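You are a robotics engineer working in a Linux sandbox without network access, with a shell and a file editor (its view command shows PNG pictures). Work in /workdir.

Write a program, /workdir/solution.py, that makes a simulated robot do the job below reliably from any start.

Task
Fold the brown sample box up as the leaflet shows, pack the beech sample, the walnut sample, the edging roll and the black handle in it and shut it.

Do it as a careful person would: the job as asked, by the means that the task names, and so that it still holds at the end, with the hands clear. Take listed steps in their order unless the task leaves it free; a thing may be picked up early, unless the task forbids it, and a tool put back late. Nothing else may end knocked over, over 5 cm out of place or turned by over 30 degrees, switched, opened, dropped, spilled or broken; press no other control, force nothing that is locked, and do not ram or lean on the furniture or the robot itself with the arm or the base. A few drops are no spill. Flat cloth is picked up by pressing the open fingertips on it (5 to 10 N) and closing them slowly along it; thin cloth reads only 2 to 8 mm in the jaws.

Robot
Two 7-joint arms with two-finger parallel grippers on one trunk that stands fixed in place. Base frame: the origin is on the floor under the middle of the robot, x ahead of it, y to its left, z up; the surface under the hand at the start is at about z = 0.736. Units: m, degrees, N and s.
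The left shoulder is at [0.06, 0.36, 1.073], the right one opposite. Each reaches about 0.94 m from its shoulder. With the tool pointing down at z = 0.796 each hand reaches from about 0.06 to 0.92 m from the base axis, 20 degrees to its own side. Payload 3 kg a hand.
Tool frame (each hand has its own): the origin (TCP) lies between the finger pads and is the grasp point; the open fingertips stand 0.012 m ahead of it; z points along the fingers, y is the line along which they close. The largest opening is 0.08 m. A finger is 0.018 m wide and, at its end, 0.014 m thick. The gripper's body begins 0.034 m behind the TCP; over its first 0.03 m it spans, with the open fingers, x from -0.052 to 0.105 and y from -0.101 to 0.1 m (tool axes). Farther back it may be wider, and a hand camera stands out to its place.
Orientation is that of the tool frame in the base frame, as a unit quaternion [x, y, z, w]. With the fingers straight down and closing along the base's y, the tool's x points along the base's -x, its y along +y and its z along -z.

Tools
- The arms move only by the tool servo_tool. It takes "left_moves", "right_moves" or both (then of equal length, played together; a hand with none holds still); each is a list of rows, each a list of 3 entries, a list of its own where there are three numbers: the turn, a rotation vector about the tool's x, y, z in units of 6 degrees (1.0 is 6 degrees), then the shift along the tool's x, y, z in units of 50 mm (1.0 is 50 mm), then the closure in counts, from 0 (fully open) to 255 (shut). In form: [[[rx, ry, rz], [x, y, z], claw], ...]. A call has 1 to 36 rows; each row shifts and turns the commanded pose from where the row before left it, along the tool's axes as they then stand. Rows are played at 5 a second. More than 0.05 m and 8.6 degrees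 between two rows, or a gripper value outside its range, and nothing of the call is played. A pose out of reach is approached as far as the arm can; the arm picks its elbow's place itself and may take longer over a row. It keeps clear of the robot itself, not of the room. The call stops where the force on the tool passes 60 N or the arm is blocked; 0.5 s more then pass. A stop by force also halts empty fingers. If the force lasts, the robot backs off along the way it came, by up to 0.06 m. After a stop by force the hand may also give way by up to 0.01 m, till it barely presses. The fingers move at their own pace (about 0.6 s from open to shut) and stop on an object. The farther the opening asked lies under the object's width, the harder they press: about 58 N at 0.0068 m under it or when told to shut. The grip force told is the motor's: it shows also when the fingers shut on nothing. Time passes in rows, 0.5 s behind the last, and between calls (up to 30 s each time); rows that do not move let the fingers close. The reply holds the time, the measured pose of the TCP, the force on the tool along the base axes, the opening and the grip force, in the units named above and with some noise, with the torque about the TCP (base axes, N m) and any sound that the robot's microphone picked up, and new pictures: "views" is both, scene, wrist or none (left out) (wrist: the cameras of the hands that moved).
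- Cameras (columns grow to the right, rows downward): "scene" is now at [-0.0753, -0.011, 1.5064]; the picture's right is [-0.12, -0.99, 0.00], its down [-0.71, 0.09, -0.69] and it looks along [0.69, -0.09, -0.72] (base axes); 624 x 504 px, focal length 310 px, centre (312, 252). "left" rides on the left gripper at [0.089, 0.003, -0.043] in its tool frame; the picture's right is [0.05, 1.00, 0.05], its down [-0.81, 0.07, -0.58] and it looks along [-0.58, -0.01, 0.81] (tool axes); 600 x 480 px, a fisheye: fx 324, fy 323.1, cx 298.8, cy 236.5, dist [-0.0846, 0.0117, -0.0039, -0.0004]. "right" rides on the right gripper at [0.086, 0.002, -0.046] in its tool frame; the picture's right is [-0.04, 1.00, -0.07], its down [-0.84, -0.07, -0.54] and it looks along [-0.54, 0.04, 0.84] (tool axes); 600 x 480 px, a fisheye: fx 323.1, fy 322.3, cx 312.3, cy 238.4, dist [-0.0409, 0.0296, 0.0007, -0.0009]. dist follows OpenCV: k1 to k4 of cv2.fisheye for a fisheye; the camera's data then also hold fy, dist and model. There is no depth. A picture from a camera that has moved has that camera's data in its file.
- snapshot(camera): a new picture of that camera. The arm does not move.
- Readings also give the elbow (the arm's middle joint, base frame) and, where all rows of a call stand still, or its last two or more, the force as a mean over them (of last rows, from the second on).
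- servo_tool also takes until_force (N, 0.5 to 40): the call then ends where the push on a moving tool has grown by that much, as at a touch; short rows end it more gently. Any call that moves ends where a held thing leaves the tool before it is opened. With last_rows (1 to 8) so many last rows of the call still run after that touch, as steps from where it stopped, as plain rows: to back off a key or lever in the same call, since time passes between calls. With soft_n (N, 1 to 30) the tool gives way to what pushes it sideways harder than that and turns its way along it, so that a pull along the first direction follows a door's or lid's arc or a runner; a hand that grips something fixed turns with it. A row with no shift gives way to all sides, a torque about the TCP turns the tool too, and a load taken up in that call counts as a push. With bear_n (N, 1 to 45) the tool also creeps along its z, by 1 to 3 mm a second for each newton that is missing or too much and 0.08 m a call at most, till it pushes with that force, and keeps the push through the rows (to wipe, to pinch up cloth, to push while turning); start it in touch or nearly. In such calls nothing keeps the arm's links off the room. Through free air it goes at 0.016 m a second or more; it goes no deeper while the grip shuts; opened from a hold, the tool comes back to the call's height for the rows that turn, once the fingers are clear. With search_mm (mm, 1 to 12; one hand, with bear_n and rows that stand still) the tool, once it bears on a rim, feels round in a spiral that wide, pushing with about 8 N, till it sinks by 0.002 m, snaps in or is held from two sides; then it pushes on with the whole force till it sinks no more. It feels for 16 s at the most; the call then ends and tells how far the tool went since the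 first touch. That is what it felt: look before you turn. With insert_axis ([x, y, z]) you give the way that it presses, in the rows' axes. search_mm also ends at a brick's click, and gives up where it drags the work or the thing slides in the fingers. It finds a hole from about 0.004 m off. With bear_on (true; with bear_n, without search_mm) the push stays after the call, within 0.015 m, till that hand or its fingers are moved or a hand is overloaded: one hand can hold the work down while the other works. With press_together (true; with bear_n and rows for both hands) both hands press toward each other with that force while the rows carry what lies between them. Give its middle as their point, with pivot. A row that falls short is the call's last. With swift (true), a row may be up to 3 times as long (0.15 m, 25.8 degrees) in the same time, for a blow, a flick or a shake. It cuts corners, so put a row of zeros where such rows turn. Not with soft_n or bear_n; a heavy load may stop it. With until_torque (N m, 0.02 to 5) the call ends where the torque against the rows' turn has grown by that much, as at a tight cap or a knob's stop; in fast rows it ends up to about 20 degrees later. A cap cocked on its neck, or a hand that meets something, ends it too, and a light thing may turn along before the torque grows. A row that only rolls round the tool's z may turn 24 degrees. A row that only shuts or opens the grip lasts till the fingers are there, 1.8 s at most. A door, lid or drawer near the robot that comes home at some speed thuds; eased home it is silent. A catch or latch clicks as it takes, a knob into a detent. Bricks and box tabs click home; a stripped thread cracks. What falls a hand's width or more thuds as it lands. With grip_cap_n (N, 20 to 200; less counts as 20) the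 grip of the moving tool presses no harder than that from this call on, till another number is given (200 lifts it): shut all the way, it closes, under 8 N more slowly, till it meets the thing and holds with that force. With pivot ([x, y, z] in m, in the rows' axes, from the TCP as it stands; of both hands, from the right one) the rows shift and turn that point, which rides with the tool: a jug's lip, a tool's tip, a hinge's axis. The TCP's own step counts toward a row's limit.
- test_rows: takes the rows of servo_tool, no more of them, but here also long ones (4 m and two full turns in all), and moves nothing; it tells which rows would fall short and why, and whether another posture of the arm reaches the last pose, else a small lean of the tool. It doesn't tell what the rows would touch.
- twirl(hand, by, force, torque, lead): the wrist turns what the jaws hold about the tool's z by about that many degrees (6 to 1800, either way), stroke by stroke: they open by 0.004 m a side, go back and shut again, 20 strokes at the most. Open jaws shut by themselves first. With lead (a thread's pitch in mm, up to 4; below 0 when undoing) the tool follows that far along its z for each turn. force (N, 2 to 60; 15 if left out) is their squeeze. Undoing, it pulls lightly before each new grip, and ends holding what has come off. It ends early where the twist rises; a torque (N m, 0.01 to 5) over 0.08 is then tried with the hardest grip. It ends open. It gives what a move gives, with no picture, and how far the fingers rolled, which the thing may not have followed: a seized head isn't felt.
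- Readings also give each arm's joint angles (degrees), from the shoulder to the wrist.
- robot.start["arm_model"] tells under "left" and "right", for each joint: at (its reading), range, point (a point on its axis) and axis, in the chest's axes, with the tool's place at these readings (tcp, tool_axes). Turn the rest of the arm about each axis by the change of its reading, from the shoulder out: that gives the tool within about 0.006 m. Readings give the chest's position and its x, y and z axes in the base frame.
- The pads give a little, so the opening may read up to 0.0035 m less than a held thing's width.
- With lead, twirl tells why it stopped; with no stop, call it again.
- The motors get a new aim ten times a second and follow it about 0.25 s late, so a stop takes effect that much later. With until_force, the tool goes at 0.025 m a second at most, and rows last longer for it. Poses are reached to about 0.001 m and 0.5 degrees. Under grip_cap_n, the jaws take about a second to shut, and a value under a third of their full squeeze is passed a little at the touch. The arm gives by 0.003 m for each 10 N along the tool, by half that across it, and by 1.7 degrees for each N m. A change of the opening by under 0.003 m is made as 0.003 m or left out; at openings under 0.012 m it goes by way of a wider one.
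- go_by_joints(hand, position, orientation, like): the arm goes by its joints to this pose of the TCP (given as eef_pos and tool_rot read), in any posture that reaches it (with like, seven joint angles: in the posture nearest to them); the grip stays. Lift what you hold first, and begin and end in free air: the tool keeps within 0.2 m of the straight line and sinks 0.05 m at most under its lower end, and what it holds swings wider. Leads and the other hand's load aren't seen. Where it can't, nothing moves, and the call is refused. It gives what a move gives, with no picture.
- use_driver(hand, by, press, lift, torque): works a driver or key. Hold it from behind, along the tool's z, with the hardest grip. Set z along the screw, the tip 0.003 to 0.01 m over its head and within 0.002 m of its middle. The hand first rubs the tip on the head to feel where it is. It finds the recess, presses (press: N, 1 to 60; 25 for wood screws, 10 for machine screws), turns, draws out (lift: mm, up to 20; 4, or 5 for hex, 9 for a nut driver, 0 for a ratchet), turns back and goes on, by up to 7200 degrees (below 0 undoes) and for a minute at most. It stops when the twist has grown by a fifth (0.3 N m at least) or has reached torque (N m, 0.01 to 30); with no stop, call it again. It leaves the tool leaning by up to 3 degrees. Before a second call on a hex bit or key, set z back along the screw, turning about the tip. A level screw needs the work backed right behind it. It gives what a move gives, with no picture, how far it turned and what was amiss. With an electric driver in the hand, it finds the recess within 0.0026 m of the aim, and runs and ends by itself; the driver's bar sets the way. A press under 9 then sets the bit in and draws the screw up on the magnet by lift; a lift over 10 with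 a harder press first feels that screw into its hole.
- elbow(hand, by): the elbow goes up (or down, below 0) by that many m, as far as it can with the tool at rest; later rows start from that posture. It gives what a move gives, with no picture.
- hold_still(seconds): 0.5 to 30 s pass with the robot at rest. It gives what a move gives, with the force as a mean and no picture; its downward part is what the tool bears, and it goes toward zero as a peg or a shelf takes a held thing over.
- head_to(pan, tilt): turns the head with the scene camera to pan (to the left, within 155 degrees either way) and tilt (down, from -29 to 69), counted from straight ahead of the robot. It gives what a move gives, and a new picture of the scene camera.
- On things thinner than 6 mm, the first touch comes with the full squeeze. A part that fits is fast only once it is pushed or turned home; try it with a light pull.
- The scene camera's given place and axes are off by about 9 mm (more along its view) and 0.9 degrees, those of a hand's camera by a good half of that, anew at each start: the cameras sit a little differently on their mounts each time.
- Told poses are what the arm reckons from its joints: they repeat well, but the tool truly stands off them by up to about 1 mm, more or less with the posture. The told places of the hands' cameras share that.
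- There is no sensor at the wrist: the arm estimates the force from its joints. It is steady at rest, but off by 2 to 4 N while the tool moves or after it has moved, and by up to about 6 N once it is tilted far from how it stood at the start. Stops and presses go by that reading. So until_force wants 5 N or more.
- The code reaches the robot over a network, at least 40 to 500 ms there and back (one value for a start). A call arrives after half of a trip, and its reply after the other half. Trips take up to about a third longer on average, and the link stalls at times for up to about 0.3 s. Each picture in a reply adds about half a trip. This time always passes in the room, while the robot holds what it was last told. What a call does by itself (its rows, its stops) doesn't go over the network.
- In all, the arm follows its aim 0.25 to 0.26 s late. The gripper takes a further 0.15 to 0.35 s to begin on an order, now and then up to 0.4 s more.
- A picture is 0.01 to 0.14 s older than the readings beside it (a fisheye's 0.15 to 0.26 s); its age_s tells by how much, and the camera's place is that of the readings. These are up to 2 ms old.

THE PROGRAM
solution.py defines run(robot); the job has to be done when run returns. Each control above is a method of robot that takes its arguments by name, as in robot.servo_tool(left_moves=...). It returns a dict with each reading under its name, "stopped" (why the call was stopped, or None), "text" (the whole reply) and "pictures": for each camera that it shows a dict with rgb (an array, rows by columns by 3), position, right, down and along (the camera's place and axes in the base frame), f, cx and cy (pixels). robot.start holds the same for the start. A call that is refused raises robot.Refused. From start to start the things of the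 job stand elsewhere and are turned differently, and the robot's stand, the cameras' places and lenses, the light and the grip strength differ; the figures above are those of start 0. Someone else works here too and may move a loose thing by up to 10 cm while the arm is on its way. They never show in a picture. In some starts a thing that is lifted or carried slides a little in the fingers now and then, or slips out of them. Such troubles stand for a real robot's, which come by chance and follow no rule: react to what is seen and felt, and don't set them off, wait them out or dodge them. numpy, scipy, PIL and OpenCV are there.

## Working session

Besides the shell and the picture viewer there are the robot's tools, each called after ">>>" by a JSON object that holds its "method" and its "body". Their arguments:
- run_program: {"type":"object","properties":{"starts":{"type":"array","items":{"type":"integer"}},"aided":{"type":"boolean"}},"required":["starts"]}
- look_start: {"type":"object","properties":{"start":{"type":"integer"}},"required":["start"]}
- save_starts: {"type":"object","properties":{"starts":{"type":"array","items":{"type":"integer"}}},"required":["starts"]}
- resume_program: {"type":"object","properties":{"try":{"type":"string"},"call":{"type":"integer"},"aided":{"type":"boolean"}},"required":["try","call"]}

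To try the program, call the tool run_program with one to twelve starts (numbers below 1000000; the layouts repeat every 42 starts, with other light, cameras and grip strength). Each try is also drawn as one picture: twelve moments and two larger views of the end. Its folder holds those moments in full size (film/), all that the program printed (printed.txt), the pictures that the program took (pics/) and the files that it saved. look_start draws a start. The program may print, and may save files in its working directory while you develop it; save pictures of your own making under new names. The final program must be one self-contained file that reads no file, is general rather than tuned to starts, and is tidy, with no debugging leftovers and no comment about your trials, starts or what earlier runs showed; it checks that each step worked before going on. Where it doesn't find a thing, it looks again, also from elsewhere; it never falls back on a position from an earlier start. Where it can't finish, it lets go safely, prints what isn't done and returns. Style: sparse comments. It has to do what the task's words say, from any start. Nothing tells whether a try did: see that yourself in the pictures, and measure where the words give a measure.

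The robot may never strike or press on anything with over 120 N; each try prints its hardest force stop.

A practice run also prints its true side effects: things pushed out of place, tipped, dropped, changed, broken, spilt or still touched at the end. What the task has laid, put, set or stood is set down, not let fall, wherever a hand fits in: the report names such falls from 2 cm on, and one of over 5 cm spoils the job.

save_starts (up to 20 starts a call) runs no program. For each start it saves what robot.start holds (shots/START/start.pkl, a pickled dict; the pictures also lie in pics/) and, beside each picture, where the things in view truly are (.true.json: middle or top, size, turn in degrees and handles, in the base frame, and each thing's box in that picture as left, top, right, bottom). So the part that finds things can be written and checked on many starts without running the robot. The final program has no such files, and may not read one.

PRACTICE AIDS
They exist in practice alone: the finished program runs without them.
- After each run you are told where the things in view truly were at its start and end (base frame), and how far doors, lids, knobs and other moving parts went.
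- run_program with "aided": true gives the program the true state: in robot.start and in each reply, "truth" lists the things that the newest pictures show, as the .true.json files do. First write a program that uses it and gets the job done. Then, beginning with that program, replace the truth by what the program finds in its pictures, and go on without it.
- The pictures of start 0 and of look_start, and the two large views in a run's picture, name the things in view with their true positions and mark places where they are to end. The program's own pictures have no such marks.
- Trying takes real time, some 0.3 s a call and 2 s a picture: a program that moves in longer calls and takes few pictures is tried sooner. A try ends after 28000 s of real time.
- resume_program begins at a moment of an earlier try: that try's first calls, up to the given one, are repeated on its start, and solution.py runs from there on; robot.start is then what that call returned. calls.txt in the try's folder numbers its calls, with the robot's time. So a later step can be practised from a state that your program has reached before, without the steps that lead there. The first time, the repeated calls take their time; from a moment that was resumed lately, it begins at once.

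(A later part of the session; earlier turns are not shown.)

```bash
cd /workdir && ls && wc -l src/* && cat src/a_robot.py src/b_model.py
```

```text
__pycache__
dev
lib.py
pics
runs
shots
solution.py
src
start0
steps.py
  248 src/a_robot.py
   95 src/b_model.py
  259 src/c_vision.py
   81 src/d_items.py
  180 src/e_place.py
  627 src/f_job.py
  147 src/z_dev.py
 1637 total
"""Folds the sample box, packs the four samples into it and shuts it.

Lengths are in mm and angles in degrees. The box frame has its origin on the bench under the middle
of the base, y toward the lid and z up.
"""
from contextlib import suppress
from copy import copy
from functools import partial
from itertools import product

import cv2
import numpy as np
from scipy.ndimage import map_coordinates, maximum_filter
from scipy.optimize import least_squares
from scipy.spatial.transform import Rotation

TIP = (0, 0, 12)
UP = np.array([0.0, 0.0, 1.0])


class Failed(Exception):
    pass


def cs(angle):
    return np.cos(np.radians(angle)), np.sin(np.radians(angle))


def turn(vector):
    return cv2.Rodrigues(np.radians(np.asarray(vector, float)))[0]


def turn_vector(R):
    return Rotation.from_matrix(R).as_rotvec(degrees=True)


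def rx(angle):
    return turn((angle, 0, 0))


def ry(angle):
    return turn((0, angle, 0))


def rz(angle):
    return turn((0, 0, angle))


def wrap(angle, middle=0.0, period=360.0):
    return (angle - middle + period / 2) % period - period / 2 + middle


def down(azimuth, lean=0, roll=0):
    """Tool down with its camera toward azimuth; the body leans that way and rolls to the left of it."""
    return rz(azimuth) @ rx(-roll) @ ry(lean) @ np.diag([1.0, -1.0, -1.0])


def pose(point=(0, 0, 0), R=np.eye(3), at=(0, 0, 0)):
    """The pose with rotation R that brings its own point `at` to `point`."""
    T = np.eye(4)
    T[:3, :3] = R
    T[:3, 3] = np.asarray(point, float) - R @ np.asarray(at, float)
    return T


def apply(T, points):
    return np.asarray(points, float) @ T[:3, :3].T + T[:3, 3]


def inverse(T):
    return pose((0, 0, 0), T[:3, :3].T, T[:3, 3])


def heading(T):
    return np.degrees(np.arctan2(T[1, 0], T[0, 0]))


def blend(A, B, share):
    R = A[:3, :3] @ turn(share * turn_vector(A[:3, :3].T @ B[:3, :3]))
    return pose(A[:3, 3] + share * (B[:3, 3] - A[:3, 3]), R)


class Hand:
    """One arm. A path is a list of (pose, opening); an opening of None keeps the jaws as they are."""

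    def __init__(self, rig, name):
        self.rig, self.name = rig, name
        self.side = 1 if name == 'left' else -1
        self.model = {key: np.array(value, float) for key, value in rig.arm_model[name].items()}
        self.mid_azimuth = 110 if name == 'left' else 250
        self.mount = np.eye(4)
        self.card_colour = None
        self.picked_at = None
        self.aim, self.jaw = self.pose, self.gap

    @property
    def pose(self):
        reply = self.rig.reply
        R = Rotation.from_quat(reply[self.name + '_tool_rot']).as_matrix()
        return pose(1000 * np.array(reply[self.name + '_eef_pos']), R)

    @property
    def force(self):
        return np.array(self.rig.reply[self.name + '_force'])

    @property
    def gap(self):
        return 1000 * self.rig.reply[self.name + '_finger_gap']

    @property
    def joints(self):
        return np.array(self.rig.reply[self.name + '_joint angles'])

    @property
    def give(self):
        return apply(self.pose, TIP) - apply(self.aim, TIP)

    def forward(self, joints):
        model, T = self.model, self.rig.chest
        points, axes = [], []
        for point, axis, angle in zip(1000 * model['point'], model['axis'], joints - model['at']):
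            points.append(apply(T, point))
            axes.append(T[:3, :3] @ axis)
            T = T @ pose(point, turn(axis * angle / np.linalg.norm(axis)), point)
        return T @ pose(1000 * model['tcp'], model['tool_axes'].T), np.array(points), np.array(axes)

    def posture(self, T):
        """Joint angles for T with the elbow up and a little outward, or None if it is out of reach."""
        low, high = self.model['range'].T
        low, high = low + (3, 3, 3, 38, 3, 3, 3), high - 3
        way = T[:3, 3] - apply(self.rig.chest, 1000 * self.model['point'][0])
        bearing = np.degrees(np.arctan2(way[1], way[0]))
        wrist = -self.side * (bearing + 180 - wrap(heading(T), self.mid_azimuth))
        for swivel in (np.interp(np.hypot(*way[:2]), (400, 580), (15, 35)), 10, -10):
            joints = np.clip([-self.side * bearing - swivel, 35, swivel, 110, 0, 35, wrist], low, high)
            for _ in range(30):
                now, points, axes = self.forward(joints)
                error = np.r_[T[:3, 3] - now[:3, 3], 4 * turn_vector(T[:3, :3] @ now[:3, :3].T)]
                if np.linalg.norm(error) < 0.5:
                    return joints
                J = np.c_[np.radians(np.cross(axes, now[:3, 3] - points)), 4 * axes].T
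                J[:, 2] = 0
                step = J.T @ np.linalg.solve(J @ J.T + 0.05 * np.eye(6), error)
                joints = np.clip(joints + step * min(1, 15 / np.abs(step).max()), low, high)
        return None

    def reaches(self, *poses):
        return all(self.posture(T) is not None for T in poses)

    def move(self, *path, **options):
        return self.rig.move({self: path}, **options)

    def shift(self, by, jaw=None, **options):
        return self.move((pose(by) @ self.aim, jaw), **options)

    def grip(self, jaw, **options):
        return self.move((self.aim, jaw), **options)

    def lower(self, T, jaw=None):
        """Goes to T gently. False if something is in the way."""
        stopped = self.move((T, jaw), step=4, until_force=10, may_stop=True)
        return not stopped and self.give[2] < 3

    def route(self, T, jaw=None):
        """A straight path to T that turns the wrist the way its range allows."""
        first, last = (wrap(heading(P), self.mid_azimuth) for P in (self.aim, T))
        A, B = (pose(P[:3, 3], rz(-heading(P)) @ P[:3, :3]) for P in (self.aim, T))
        path = []
        for share in np.linspace(0, 1, 2 + int(abs(last - first) / 60))[1:]:
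            P = blend(A, B, share)
            path.append((pose(P[:3, 3], rz(first + share * (last - first)) @ P[:3, :3]), jaw))
        return path

    def travel(self, T, jaw=None):
        self.move(*self.route(T, jaw))
        self.settle()

    def settle(self):
        """In free air: brings the elbow back to its place, clear of the bench and the other arm."""
        joints = self.posture(self.aim)
        if joints is None:
            return
        if np.linalg.norm(self.forward(joints)[1][3] - self.forward(self.joints)[1][3]) > 45:
            try:
                self.rig.call('go_by_joints', hand=self.name, position=(self.aim[:3, 3] / 1000).tolist(),
                              orientation=Rotation.from_matrix(self.aim[:3, :3]).as_quat().tolist(),
                              like=joints.tolist())
            except Failed:
                pass


class Rig:
    def __init__(self, robot):
        self.robot, self.reply = robot, robot.start
        self.arm_model = robot.start['arm_model']
        self.chest = pose(1000 * np.array(self.reply['chest position']), np.array(self.reply['chest axes']).T)
        self.left, self.right = Hand(self, 'left'), Hand(self, 'right')
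        self.clicks = 0

    def call(self, tool, **arguments):
        try:
            reply = getattr(self.robot, tool)(**arguments)
        except self.robot.Refused as refusal:
            raise Failed(f'{tool} was refused: {refusal}') from None
        if 'left_eef_pos' in reply:
            self.reply = reply
        self.clicks += sum(line.count('click') for line in reply['text'].splitlines() if 'heard' in line)
        return reply

    def wait(self, seconds):
        self.call('hold_still', seconds=seconds)

    def move(self, paths, step=45.0, swing=8.0, may_stop=False, **options):
        """Plays the hands' paths together, waypoint by waypoint. Returns why it stopped, if it did."""
        rows = {hand: [] for hand in paths}
        for index in range(max(map(len, paths.values()))):
            goals = {hand: path[min(index, len(path) - 1)] for hand, path in paths.items()}
            changes = {hand: inverse(hand.aim) @ goals[hand][0] for hand in paths}
            turns = {hand: turn_vector(changes[hand][:3, :3]) for hand in paths}
            count = max(max(np.linalg.norm(changes[hand][:3, 3]) / step, np.linalg.norm(turns[hand]) / swing)
                        for hand in paths)
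            count = max(1, int(np.ceil(count - 1e-6)))
            for hand, (goal, jaw) in goals.items():
                hand.aim, hand.jaw = goal, hand.jaw if jaw is None else jaw
                closure = int(round(np.clip(255 * (1 - hand.jaw / 80), 0, 255)))
                for row in range(count):
                    shift = turn(turns[hand] * row / count).T @ changes[hand][:3, 3] / count
                    rows[hand].append([(turns[hand] / count / 6).tolist(), (shift / 50).tolist(), closure])
        stopped = None
        try:
            for first in range(0, len(next(iter(rows.values()))), 36):
                moves = {hand.name + '_moves': rows[hand][first:first + 36] for hand in paths}
                reply = self.call('servo_tool', **moves, **options)
                stopped = reply['stopped']
                if stopped and may_stop:
                    break
                if stopped:
                    raise Failed(f'a move was stopped: {stopped}')
            if not stopped and any(np.linalg.norm(hand.give) > 22 for hand in paths):
                raise Failed('a hand fell short of its aim')
        except Failed:
            for hand in paths:
                hand.aim = hand.pose
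            raise
        for hand in paths:
            if stopped or hand.name + ' hand out of reach' in reply['text']:
                hand.aim = hand.pose
        return stopped


CARD = 3.0
WALL = 49.2
SIDE_X, EAR_Y, END_Y, WING_X, LID_Y, FLAP_Y = 86.5, 78.2, 81.6, 81.9, 130.8, 284.1


def mirrored(half):
    return half + [(-x, y) for x, y in reversed(half)]


def cut_blank():
    """Panel: (parent, a point of its crease, the direction it points in, outline), all lying flat."""
    panels = {
        'base': (None, (0, 0), 0, mirrored([(SIDE_X, -END_Y), (SIDE_X, END_Y)])),
        'front': ('base', (0, -END_Y), -90, mirrored([(88.3, -END_Y), (88.3, -130.5)])),
        'top': ('front', (0, -130.5), -90, mirrored([(84.5, -130.5), (84.5, -137.4)])),
        'inner': ('top', (0, -137.4), -90, mirrored([(83.8, -137.4), (81, -183.5), (65, -183.5), (65, -186.7),
                                                     (31, -186.7), (31, -183.5)])),
        'back': ('base', (0, END_Y), 90, mirrored([(87, END_Y), (87, LID_Y)])),
        'lid': ('back', (0, LID_Y), 90, mirrored([(WING_X, LID_Y), (WING_X, FLAP_Y)])),
        'flap': ('lid', (0, FLAP_Y), 90, mirrored([(78, FLAP_Y), (66.4, 325.5)])),
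    }
    wing = [(WING_X, 137), (90, 138.9), (100, 145.6), (110, 158), (123.6, 182), (123.6, 261.7), (WING_X, 278.3)]
    ears = {e: [(90.5, EAR_Y), (90.5, end), (123.8, end), (133.8, end - 20), (133.8, EAR_Y)]
            for e, end in ((-1, 136.7), (1, 134.6))}
    for s in (1, -1):
        side = [(SIDE_X, -EAR_Y), (SIDE_X + WALL, -EAR_Y), (SIDE_X + WALL, EAR_Y), (SIDE_X, EAR_Y)]
        panels['side', s] = ('base', (s * SIDE_X, 0), 90 - 90 * s, [(s * x, y) for x, y in side])
        panels['wing', s] = ('lid', (s * WING_X, 0), 90 - 90 * s, [(s * x, y) for x, y in wing])
        for e in (1, -1):
            panels['ear', s, e] = (('side', s), (0, e * EAR_Y), 90 * e, [(s * x, e * y) for x, y in ears[e]])
    return panels


PANELS = cut_blank()


def carried_by(name):
    return [name] + [child for other, panel in PANELS.items() if panel[0] == name for child in carried_by(other)]


def panel_frames(folds):
    frames = {None: np.eye(4)}
    for name, (parent, crease, direction, _) in PANELS.items():
        c, s = cs(direction)
        pivot = (*crease, CARD / 2)
        frames[name] = frames[parent] @ pose(pivot, turn(folds[name] * np.array([s, -c, 0])), pivot)
    return frames


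def shell(x, y, z, spacing=9):
    axes = [np.linspace(a, b, 2 + int(abs(b - a) / spacing)) for a, b in (x, y, z)]
    grid = np.stack(np.meshgrid(*axes, indexing='ij'), -1)
    outer = np.ones(grid.shape[:3], bool)
    outer[1:-1, 1:-1, 1:-1] = False
    return grid[outer]


BODY = [((-22, 22), (-101, 101), (-100, -34)), ((-32, 32), (-60, 60), (-100, -45)),
        ((-52, -20), (-28, 28), (-95, -45)), ((-48, 48), (-48, 48), (-260, -100))]
BRACKET = [((70, 105), (-22, 22), (-72, -42)), ((30, 85), (-15, 15), (-100, -70))]
BODY_POINTS = np.concatenate([shell(*block, spacing=16) for block in BODY + BRACKET])


def finger_blocks(jaw):
    blocks = [((-9, 9), (jaw / 2, jaw / 2 + 14), (-14, 12)), ((-10, 10), (jaw / 2, jaw / 2 + 26), (-34, -14))]
    return blocks + [(x, (-y[1], -y[0]), z) for x, y, z in blocks]


def gripper_points(jaw):
    return np.concatenate([BODY_POINTS] + [shell(*block) for block in finger_blocks(jaw)])


class Block:
    """A thing on the bench: a frame under its middle with x along it, and its length, width and height."""

    def __init__(self, frame, size):
        self.frame, self.size = frame, np.array(size, float)

    @property
    def place(self):
        return self.frame[:3, 3]

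    def points(self):
        length, width, height = self.size
        return apply(self.frame, shell((-length / 2, length / 2), (-width / 2, width / 2), (0, height), 12))

    def distance(self, points):
        excess = np.abs(apply(inverse(self.frame), points) - UP * self.size / 2) - self.size / 2
        return (np.linalg.norm(np.maximum(excess, 0), axis=-1) + np.minimum(excess.max(-1), 0)).min(-1)


def clearance(points, blocks):
    return np.min([block.distance(points) for block in blocks], axis=0)
```

```bash
cd /workdir && cat src/c_vision.py src/d_items.py
```

```text
COLOUR_NOISE = np.array([0.1, 0.035, 0.045])


class View:
    """One picture, as lightness, redness and yellowness, with its camera. `mount` corrects the camera's place."""

    tone = (1, 0, 0)

    def __init__(self, picture, mount=np.eye(4), hidden=()):
        self.lens = picture
        axes = np.column_stack([picture[key] for key in ('right', 'down', 'along')])
        self.told = pose(1000 * np.array(picture['position']), Rotation.from_matrix(axes).as_matrix())
        self.mount = mount
        rgb = picture['rgb'].astype(np.float32)
        self.colour = np.log(rgb + 12) @ np.float32([(0.45, 0.5, 0.05), (1, -1, 0), (0, 1, -1)]).T
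        self.clear = cv2.erode((cv2.blur(rgb.max(2), (3, 3)) > 5).astype(np.uint8), np.ones((9, 9)), borderValue=0)
        for points in hidden:
            ahead = points[apply(inverse(self.frame), points)[:, 2] > 5]
            if len(ahead) > 2:
                cv2.fillConvexPoly(self.clear, cv2.convexHull(self.project(ahead).astype(np.int32)), 0)
        self.maps = {}

    @property
    def frame(self):
        return self.told @ self.mount

    @property
    def eye(self):
        return self.frame[:3, 3]

    def toned(self, contrast):
        """The same view, with what differs from its ground by `contrast` looking light."""
        view, weights = copy(self), contrast / COLOUR_NOISE
        view.tone, view.maps = 0.08 * weights / COLOUR_NOISE / (np.linalg.norm(weights) + 1e-6), {}
        return view

    def colour_at(self, points):
        return np.median(sample(self.colour, self.project(points)), axis=0)

    def project(self, points):
        lens, local = self.lens, apply(inverse(self.frame), points)
        if lens.get('model') == 'fisheye':
            radius = np.hypot(local[..., 0], local[..., 1]) + 1e-9
            angle = np.minimum(np.arctan2(radius, local[..., 2]), 1.4)
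            scale = angle * np.polyval([*lens['dist'][::-1], 1], angle * angle) / radius
        else:
            scale = 1 / np.maximum(local[..., 2], 1)
        return local[..., :2] * scale[..., None] * (lens['f'], lens.get('fy', lens['f'])) + (lens['cx'], lens['cy'])

    def edges(self, points, tangents):
        """Pixels of edge points, and unit vectors toward the face that lies on the tangents' left."""
        pixels = self.project(points)
        along = self.project(points + tangents) - pixels
        return pixels, along[..., ::-1] * (1, -1) / (np.linalg.norm(along, axis=-1, keepdims=True) + 1e-9)

    def response(self, pixels, inward, fluted, blur):
        """How well the picture shows a light face's edge there, or the dotted cut of corrugated card."""
        if blur not in self.maps:
            grey = self.colour @ np.float32(self.tone)
            dy, dx = np.gradient(smooth(grey, 0.9))
            xx, xy, yy = (smooth(product, 1.8) for product in (dx * dx, dx * dy, dy * dy))
            dots = np.sqrt(np.maximum(xx + yy - np.hypot(xx - yy, 2 * xy), 0) / 2)
            dots = (smooth(dots, blur) - smooth(dots, 6 + 2 * blur)) * np.hypot(blur, 3)
            dy, dx = np.gradient(smooth(grey, blur) * np.hypot(blur, 1))
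            self.maps[blur] = np.dstack([dx, dy, dots, self.clear]).astype(np.float32)
        found = sample(self.maps[blur], pixels)
        step = found[..., 0] * inward[..., 0] + found[..., 1] * inward[..., 1]
        across = np.abs(found[..., 0] * inward[..., 1] - found[..., 1] * inward[..., 0])
        return np.maximum(np.where(fluted, found[..., 2], step - across / 2), 0) * found[..., 3] / 0.07


class Plan(View):
    """Views merged into one picture of the bench from straight above."""

    def __init__(self, views, level):
        self.level = level
        grid = np.stack(np.meshgrid(np.arange(260, 1080, 2), np.arange(600, -640, -2), [level + 16]), -1)[:, :, 0]
        total, weights = 0, 1e-6
        for view in views:
            pixels = view.project(grid)
            weight = sample(view.clear, pixels) * (300 / np.linalg.norm(grid - view.eye, axis=2)) ** 4
            total, weights = total + sample(view.colour, pixels) * weight[..., None], weights + weight
        self.colour = (total / weights[..., None]).astype(np.float32)
        self.clear = cv2.erode((weights > 0.03).astype(np.uint8), np.ones((9, 9)))
        self.maps = {}

    def project(self, points):
        return (points[..., :2] - (260, 600)) / (2, -2)


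def smooth(image, sigma):
    return cv2.GaussianBlur(image, (0, 0), sigma)


def sample(image, pixels):
    flat = np.clip(pixels, -9, 9999).astype(np.float32).reshape(-1, 2)
    grid = np.pad(flat, ((0, -len(flat) % 1024), (0, 0))).reshape(-1, 1024, 2)
    found = cv2.remap(image, grid, None, cv2.INTER_LINEAR)
    return found.reshape(-1, *image.shape[2:])[:len(flat)].reshape(*pixels.shape[:-1], *image.shape[2:])


def trace(line, height, spacing, fluted=False):
    """Edge marks along a polyline: rows of point, tangent and whether the edge is fluted."""
    marks = []
    for a, b in zip(np.array(line[:-1], float), np.array(line[1:], float)):
        length = np.linalg.norm(b - a)
        count = int(length / spacing + 0.3)
        marks += [(*(a + (b - a) * (k + 0.5) / count), height, *(b - a) / length, 0, fluted) for k in range(count)]
    return np.array(marks, float).reshape(-1, 7)


def moved(T, marks):
    return np.c_[apply(T, marks[:, :3]), marks[:, 3:6] @ T[:3, :3].T, marks[:, 6]]


def ring(x0, x1, y0, y1):
    return [(x0, y0), (x1, y0), (x1, y1), (x0, y1), (x0, y0)]


def cut_edges(name):
    """A panel's free edges, anticlockwise."""
    outline = PANELS[name][3]
    if name in ('front', 'back'):
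        return [outline[:2], outline[2:]]
    if name == 'inner':
        return [outline[::-1]]
    if name == 'flap':
        return [outline]
    if name == 'base':
        return [ring(29.5, 66, -76.1, -71.7)[::-1], ring(-66, -29.5, -76.1, -71.7)[::-1]]
    if name[0] == 'side':
        return [outline[1:3][::name[1]]]
    if name[0] == 'ear':
        return [outline[1:][::-name[1] * name[2]]]
    return [outline[::name[1]]] if name[0] == 'wing' else []


def box_marks(folds, eye, names=PANELS, spacing=6):
    """The edges that the box shows to a camera at `eye`, in the box's frame."""
    frames, marks = panel_frames(folds), [np.zeros((0, 7))]
    for name in names:
        T = frames[name]
        inside_seen = apply(inverse(T), eye)[2] > CARD
        if T[2, 2] > 0.3 and inside_seen:
            marks += [moved(T, trace(line, CARD, spacing)) for line in cut_edges(name)]
        elif isinstance(name, tuple):
            cut = moved(T, trace(cut_edges(name)[0], CARD / 2, spacing, True))
            outward, sight = np.cross(cut[:, 3:6], T[:3, 2]), eye - cut[:, :3]
            facing = np.sum(outward * sight, 1) > 0.5 * np.linalg.norm(sight, axis=1)
            marks.append(cut[facing & (np.abs(cut[:, 3:6] @ T[:3, 1]) > 0.8)])
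        elif name == 'top' and T[2, 2] < -0.7:
            marks.append(moved(T, trace(ring(-84, 84, -138.6, -129.3)[::-1], 0, spacing)))
        elif name == 'front' and apply(inverse(T), eye)[2] < -60:
            marks.append(moved(T, trace([(-88.3, -128), (-88.3, -80.5), (88.3, -80.5), (88.3, -128)], 0, spacing)))
        elif name == 'lid' and T[2, 2] < -0.95:
            marks.append(moved(T, trace(ring(-83.4, 83.4, LID_Y - 1.5, FLAP_Y + 1.5)[::-1], 0, spacing)))
    marks = np.concatenate(marks)
    for name, (_, _, _, outline) in PANELS.items():
        ends, start = apply(inverse(frames[name]), marks[:, :3]), apply(inverse(frames[name]), eye)
        behind = (ends[:, 2] - CARD / 2) * np.sign(start[2]) < -2
        hits = start + (ends - start) * (CARD / 2 - start[2]) / (ends[:, 2:] - start[2] + 1e-9)
        within = (hits[:, :2] > np.min(outline, 0) - 3) & (hits[:, :2] < np.max(outline, 0) + 3)
        marks = marks[~(behind & within.all(1))]
    return marks


def agreement(view, marks, blur=1.5):
    """Per mark in sight, from 0 to 1: how well the picture shows it."""
    if not len(marks):
        return np.zeros(0)
    pixels, inward = view.edges(marks[:, :3], marks[:, 3:6])
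    return np.tanh(view.response(pixels, inward, marks[:, 6] > 0, blur))[sample(view.clear, pixels) > 0]


def shifted(T, x, y, yaw):
    return pose(T[:3, 3] + (x, y, 0), rz(yaw) @ T[:3, :3])


def sweep(view, marks, T, reach, step, yaws, blur, count=1):
    """Tries the marks at a grid of places round T and gives the best few."""
    offsets = np.arange(-reach, reach + step / 2, step)
    grid = np.stack(np.meshgrid(offsets, offsets, [0], indexing='ij'), -1)
    scores = []
    for yaw in yaws:
        placed = moved(shifted(T, 0, 0, yaw), marks)
        pixels, inward = view.edges(grid + placed[:, :3], placed[:, 3:6])
        scores.append(np.tanh(view.response(pixels, inward, placed[:, 6] > 0, blur)).mean(-1))
    scores = np.array(scores)
    peaks = np.argwhere(scores == maximum_filter(scores, 3))
    peaks = sorted(peaks, key=lambda peak: -scores[tuple(peak)])[:count]
    return [shifted(T, offsets[i], offsets[j], yaws[k]) for k, i, j in peaks]


def snap_to_edges(view, marks, reach):
    """Looks for each mark's edge within `reach` pixels; gives the function that measures the misfit."""
    pixels, inward = view.edges(marks[:, :3], marks[:, 3:6])
    offsets = np.arange(-reach, reach + 0.1, 0.25)
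    probes = pixels[:, None] + offsets[:, None] * inward[:, None]
    along = (inward[:, ::-1] * (1, -1))[:, None]
    profiles = np.mean([view.response(probes + k * along, inward[:, None], marks[:, 6:] > 0, 1.0)
                        for k in (-3, 0, 3)], axis=0)
    best = profiles.argmax(1)
    weights = np.tanh(profiles.max(1)) ** 2 * (best > 0) * (best < len(offsets) - 1) * sample(view.clear, pixels)
    targets = probes[np.arange(len(best)), best]
    return lambda points: weights * np.sum((view.project(points) - targets) * inward, axis=1)


def fit(views, marks, T, reaches=(6, 3)):
    for reach in reaches:
        misfits = [snap_to_edges(view, moved(T, marks), reach) for view in views]

        def residuals(change):
            points = apply(shifted(T, *change), marks[:, :3])
            return np.concatenate([misfit(points) for misfit in misfits] + [0.1 * change])

        T = shifted(T, *least_squares(residuals, np.zeros(3), loss='cauchy', f_scale=reach / 3).x)
    return T


def locate(view, marks, T, reach, step, yaws, blur):
    """The best fit of the marks near T, and its score."""
    if len(marks) < 10:
        return T, 0.0
    results = []
    for guess in sweep(view, marks[::1 + len(marks) // 100], T, reach, step, yaws, blur, 4):
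        swing = (yaws[1] - yaws[0]) * np.linspace(-0.7, 0.7, 5)
        guess = fit([view], marks, sweep(view, marks, guess, step, step / 3, swing, max(1.5, blur / 2))[0], (4, 2))
        results.append((guess, agreement(view, moved(guess, marks))))
    T, seen = max(results, key=lambda result: result[1].sum())
    return T, seen.sum() / max(len(seen), 25)


def calibrate(views, blank):
    """Fits each hand camera's mount and the flat blank's place. `views` holds a list of views per hand."""
    useful = [view for view in sum(views.values(), []) if len(agreement(view, moved(blank, FLAT_MARKS))) > 70]
    roughs = [locate(view, FLAT_MARKS, blank, 25, 5, (-2, 0, 2), 4.0)[0] for view in useful]
    misfits = [snap_to_edges(view, moved(rough, FLAT_MARKS), 10) for view, rough in zip(useful, roughs)]

    def residuals(x):
        for own, mount in zip(views.values(), x[3:].reshape(-1, 6)):
            for view in own:
                view.mount = pose(mount[:3], turn(mount[3:] / 8))
        points = apply(shifted(blank, *x[:3]), FLAT_MARKS[:, :3])
        return np.concatenate([misfit(points) for misfit in misfits] + [0.1 * x[3:]])

    x = np.zeros(3 + 6 * len(views))
    for reach in (6, 3, 2):
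        x = least_squares(residuals, x, loss='soft_l1', f_scale=reach / 4).x
        residuals(x)
        placed = moved(shifted(blank, *x[:3]), FLAT_MARKS)
        misfits = [snap_to_edges(view, placed, reach) for view in useful]
    return shifted(blank, *x[:3]), np.percentile([agreement(view, placed).mean() for view in useful], 15)


STAND_FACE = pose(R=ry(27) @ np.array([[0, 0, -1], [-1, 0, 0], [0, 1, 0]]))
STAND_MARKS = moved(STAND_FACE, trace(ring(-210, 210, 0, 297), 0, 12))
FLAT_MARKS = box_marks(dict.fromkeys(PANELS, 0.0), 1000 * UP)


# Each item's usual size, and its colour less that of the card.
ITEMS = {'beech sample': ((60, 45, 18), (0.35, 0.14, -0.04)), 'walnut sample': ((60, 45, 18), (-0.3, 0.15, -0.03)),
         'edging roll': ((48, 48, 19.5), (0.55, -0.15, -0.24)), 'black handle': ((80, 20, 12), (-0.6, -0.15, -0.24))}
SURVEY_SPOTS = [((700, -40), 195), ((700, -250), 180), ((520, -260), 180), ((520, -80), 180)]


def item_marks(name, size, eye=None):
    """The edges of an item's top, and of its foot on the sides that face the eye."""
    length, width, height = size
    if name == 'edging roll':
        rim = circle(np.zeros(3), length / 2, 24)[:, :2]
        lines = [rim, 0.46 * rim[::-2]]
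    elif name == 'black handle':
        outline = mirrored([(40, -10), (40, -2), (37, -2), (37, 10), (26, 10), (26, -2)])
        lines = [np.array(outline + outline[:1]) * (length / 80, 1)]
    else:
        lines = [ring(-length / 2, length / 2, -width / 2, width / 2)]
    marks = np.concatenate([trace(line, height, 5) for line in lines])
    if eye is None or name == 'edging roll':
        return marks
    facing = np.sum(np.cross(marks[:, 3:6], UP) * (eye - marks[:, :3]), axis=1) > 0.15 * eye[2]
    return np.r_[marks, marks[facing] * (1, 1, 0, 1, 1, 1, 1)]


def circle(place, radius, count=36):
    return place + radius * np.column_stack([*cs(np.linspace(0, 360, count + 1)), np.zeros(count + 1)])


def item_colours(view, name, frame):
    marks = item_marks(name, ITEMS[name][0])
    within = marks[:, :3] + (3.5 if name == 'black handle' else 7) * np.cross(UP, marks[:, 3:6])
    return view.colour_at(apply(frame, within)), view.colour_at(circle(frame[:3, 3], 50))


def fit_item(view, name, frame, card, reach=6, swing=7.5):
    """The item's best fit within `reach` and `swing` of a frame, and a score for its edges and its colour."""
    usual, colour = np.array(ITEMS[name][0]), card + ITEMS[name][1]
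    yaws = [0] if name == 'edging roll' else np.arange(-swing, swing + 1, 7.5)
    rough = view.toned(colour - item_colours(view, name, frame)[1])
    results = []
    for start in [frame, frame @ pose((0, -6, 0), rz(180))][:2 if name == 'black handle' else 1]:
        start = sweep(rough, item_marks(name, usual, apply(inverse(start), view.eye)), start, reach, 3, yaws, 2.5)[0]
        fine = view.toned(np.subtract(*item_colours(view, name, start)))
        for scale in (0.93, 0.97, 1, 1.035, 1.07):
            size = usual * (scale, scale, 1)
            marks = item_marks(name, size, apply(inverse(start), view.eye))
            T = sweep(fine, marks, start, 5, 1, (-5, -2.5, 0, 2.5, 5), 1.8)[0]
            seen = agreement(fine, moved(T, marks), 1.8)
            results.append((Block(T, size), seen.sum() / max(len(seen), 0.75 * len(marks))))
    item, score = max(results, key=lambda result: result[1])
    own, ground = item_colours(view, name, item.frame)
    ground_is_card = np.linalg.norm((ground - card)[1:]) < 0.04
    own[0] += card[0] - ground[0] - (0.1 if ground_is_card else 0.3)
    unlike = np.linalg.norm((own - colour) / (0.5 if name == 'black handle' else 0.2, 0.09, 0.09))
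    return item, score - 0.2 * max(0, unlike - 1.3)


def in_sight(view, place):
    return sample(view.clear, view.project(circle(place, 45))).all() and np.linalg.norm(place - view.eye) < 480


def search_item(views, plan, name, card, allowed):
    """The item's best fit anywhere on the bench where `allowed` says it can be, and its score."""
    usual, colour = ITEMS[name]
    middle = pose((670, -100, plan.level))
    bench = plan.colour_at(apply(middle, shell((-270, 130), (-150, 0), (0, 1))))
    yaws = np.arange(0, {'edging roll': 1, 'black handle': 360}.get(name, 180), 12)
    ground, results = cv2.blur(plan.colour, (5, 5)), [(None, 0.0)]
    for T in sweep(plan.toned(card + colour - bench), item_marks(name, usual)[::2], middle, 430, 5, yaws, 1.5, 60):
        place = T[:3, 3]
        nearest = sorted((view for view in views if in_sight(view, place)),
                         key=lambda view: np.linalg.norm(view.eye - place))[:2]
        round_it = sample(ground, plan.project(circle(place, 55)))
        plain = np.linalg.norm((round_it[:, None] - (bench, card))[..., 1:], axis=2).min(1) < 0.06
        if nearest and len(results) < 10 and plain.mean() > 0.35 and allowed(place):
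            fits = [fit_item(view, name, T, card) for view in nearest]
            apart = np.linalg.norm(fits[0][0].place - fits[-1][0].place)
            results.append((fits[0][0], np.mean([score for _, score in fits]) - 0.01 * max(0, apart - 5)))
    return max(results, key=lambda result: result[1])
```

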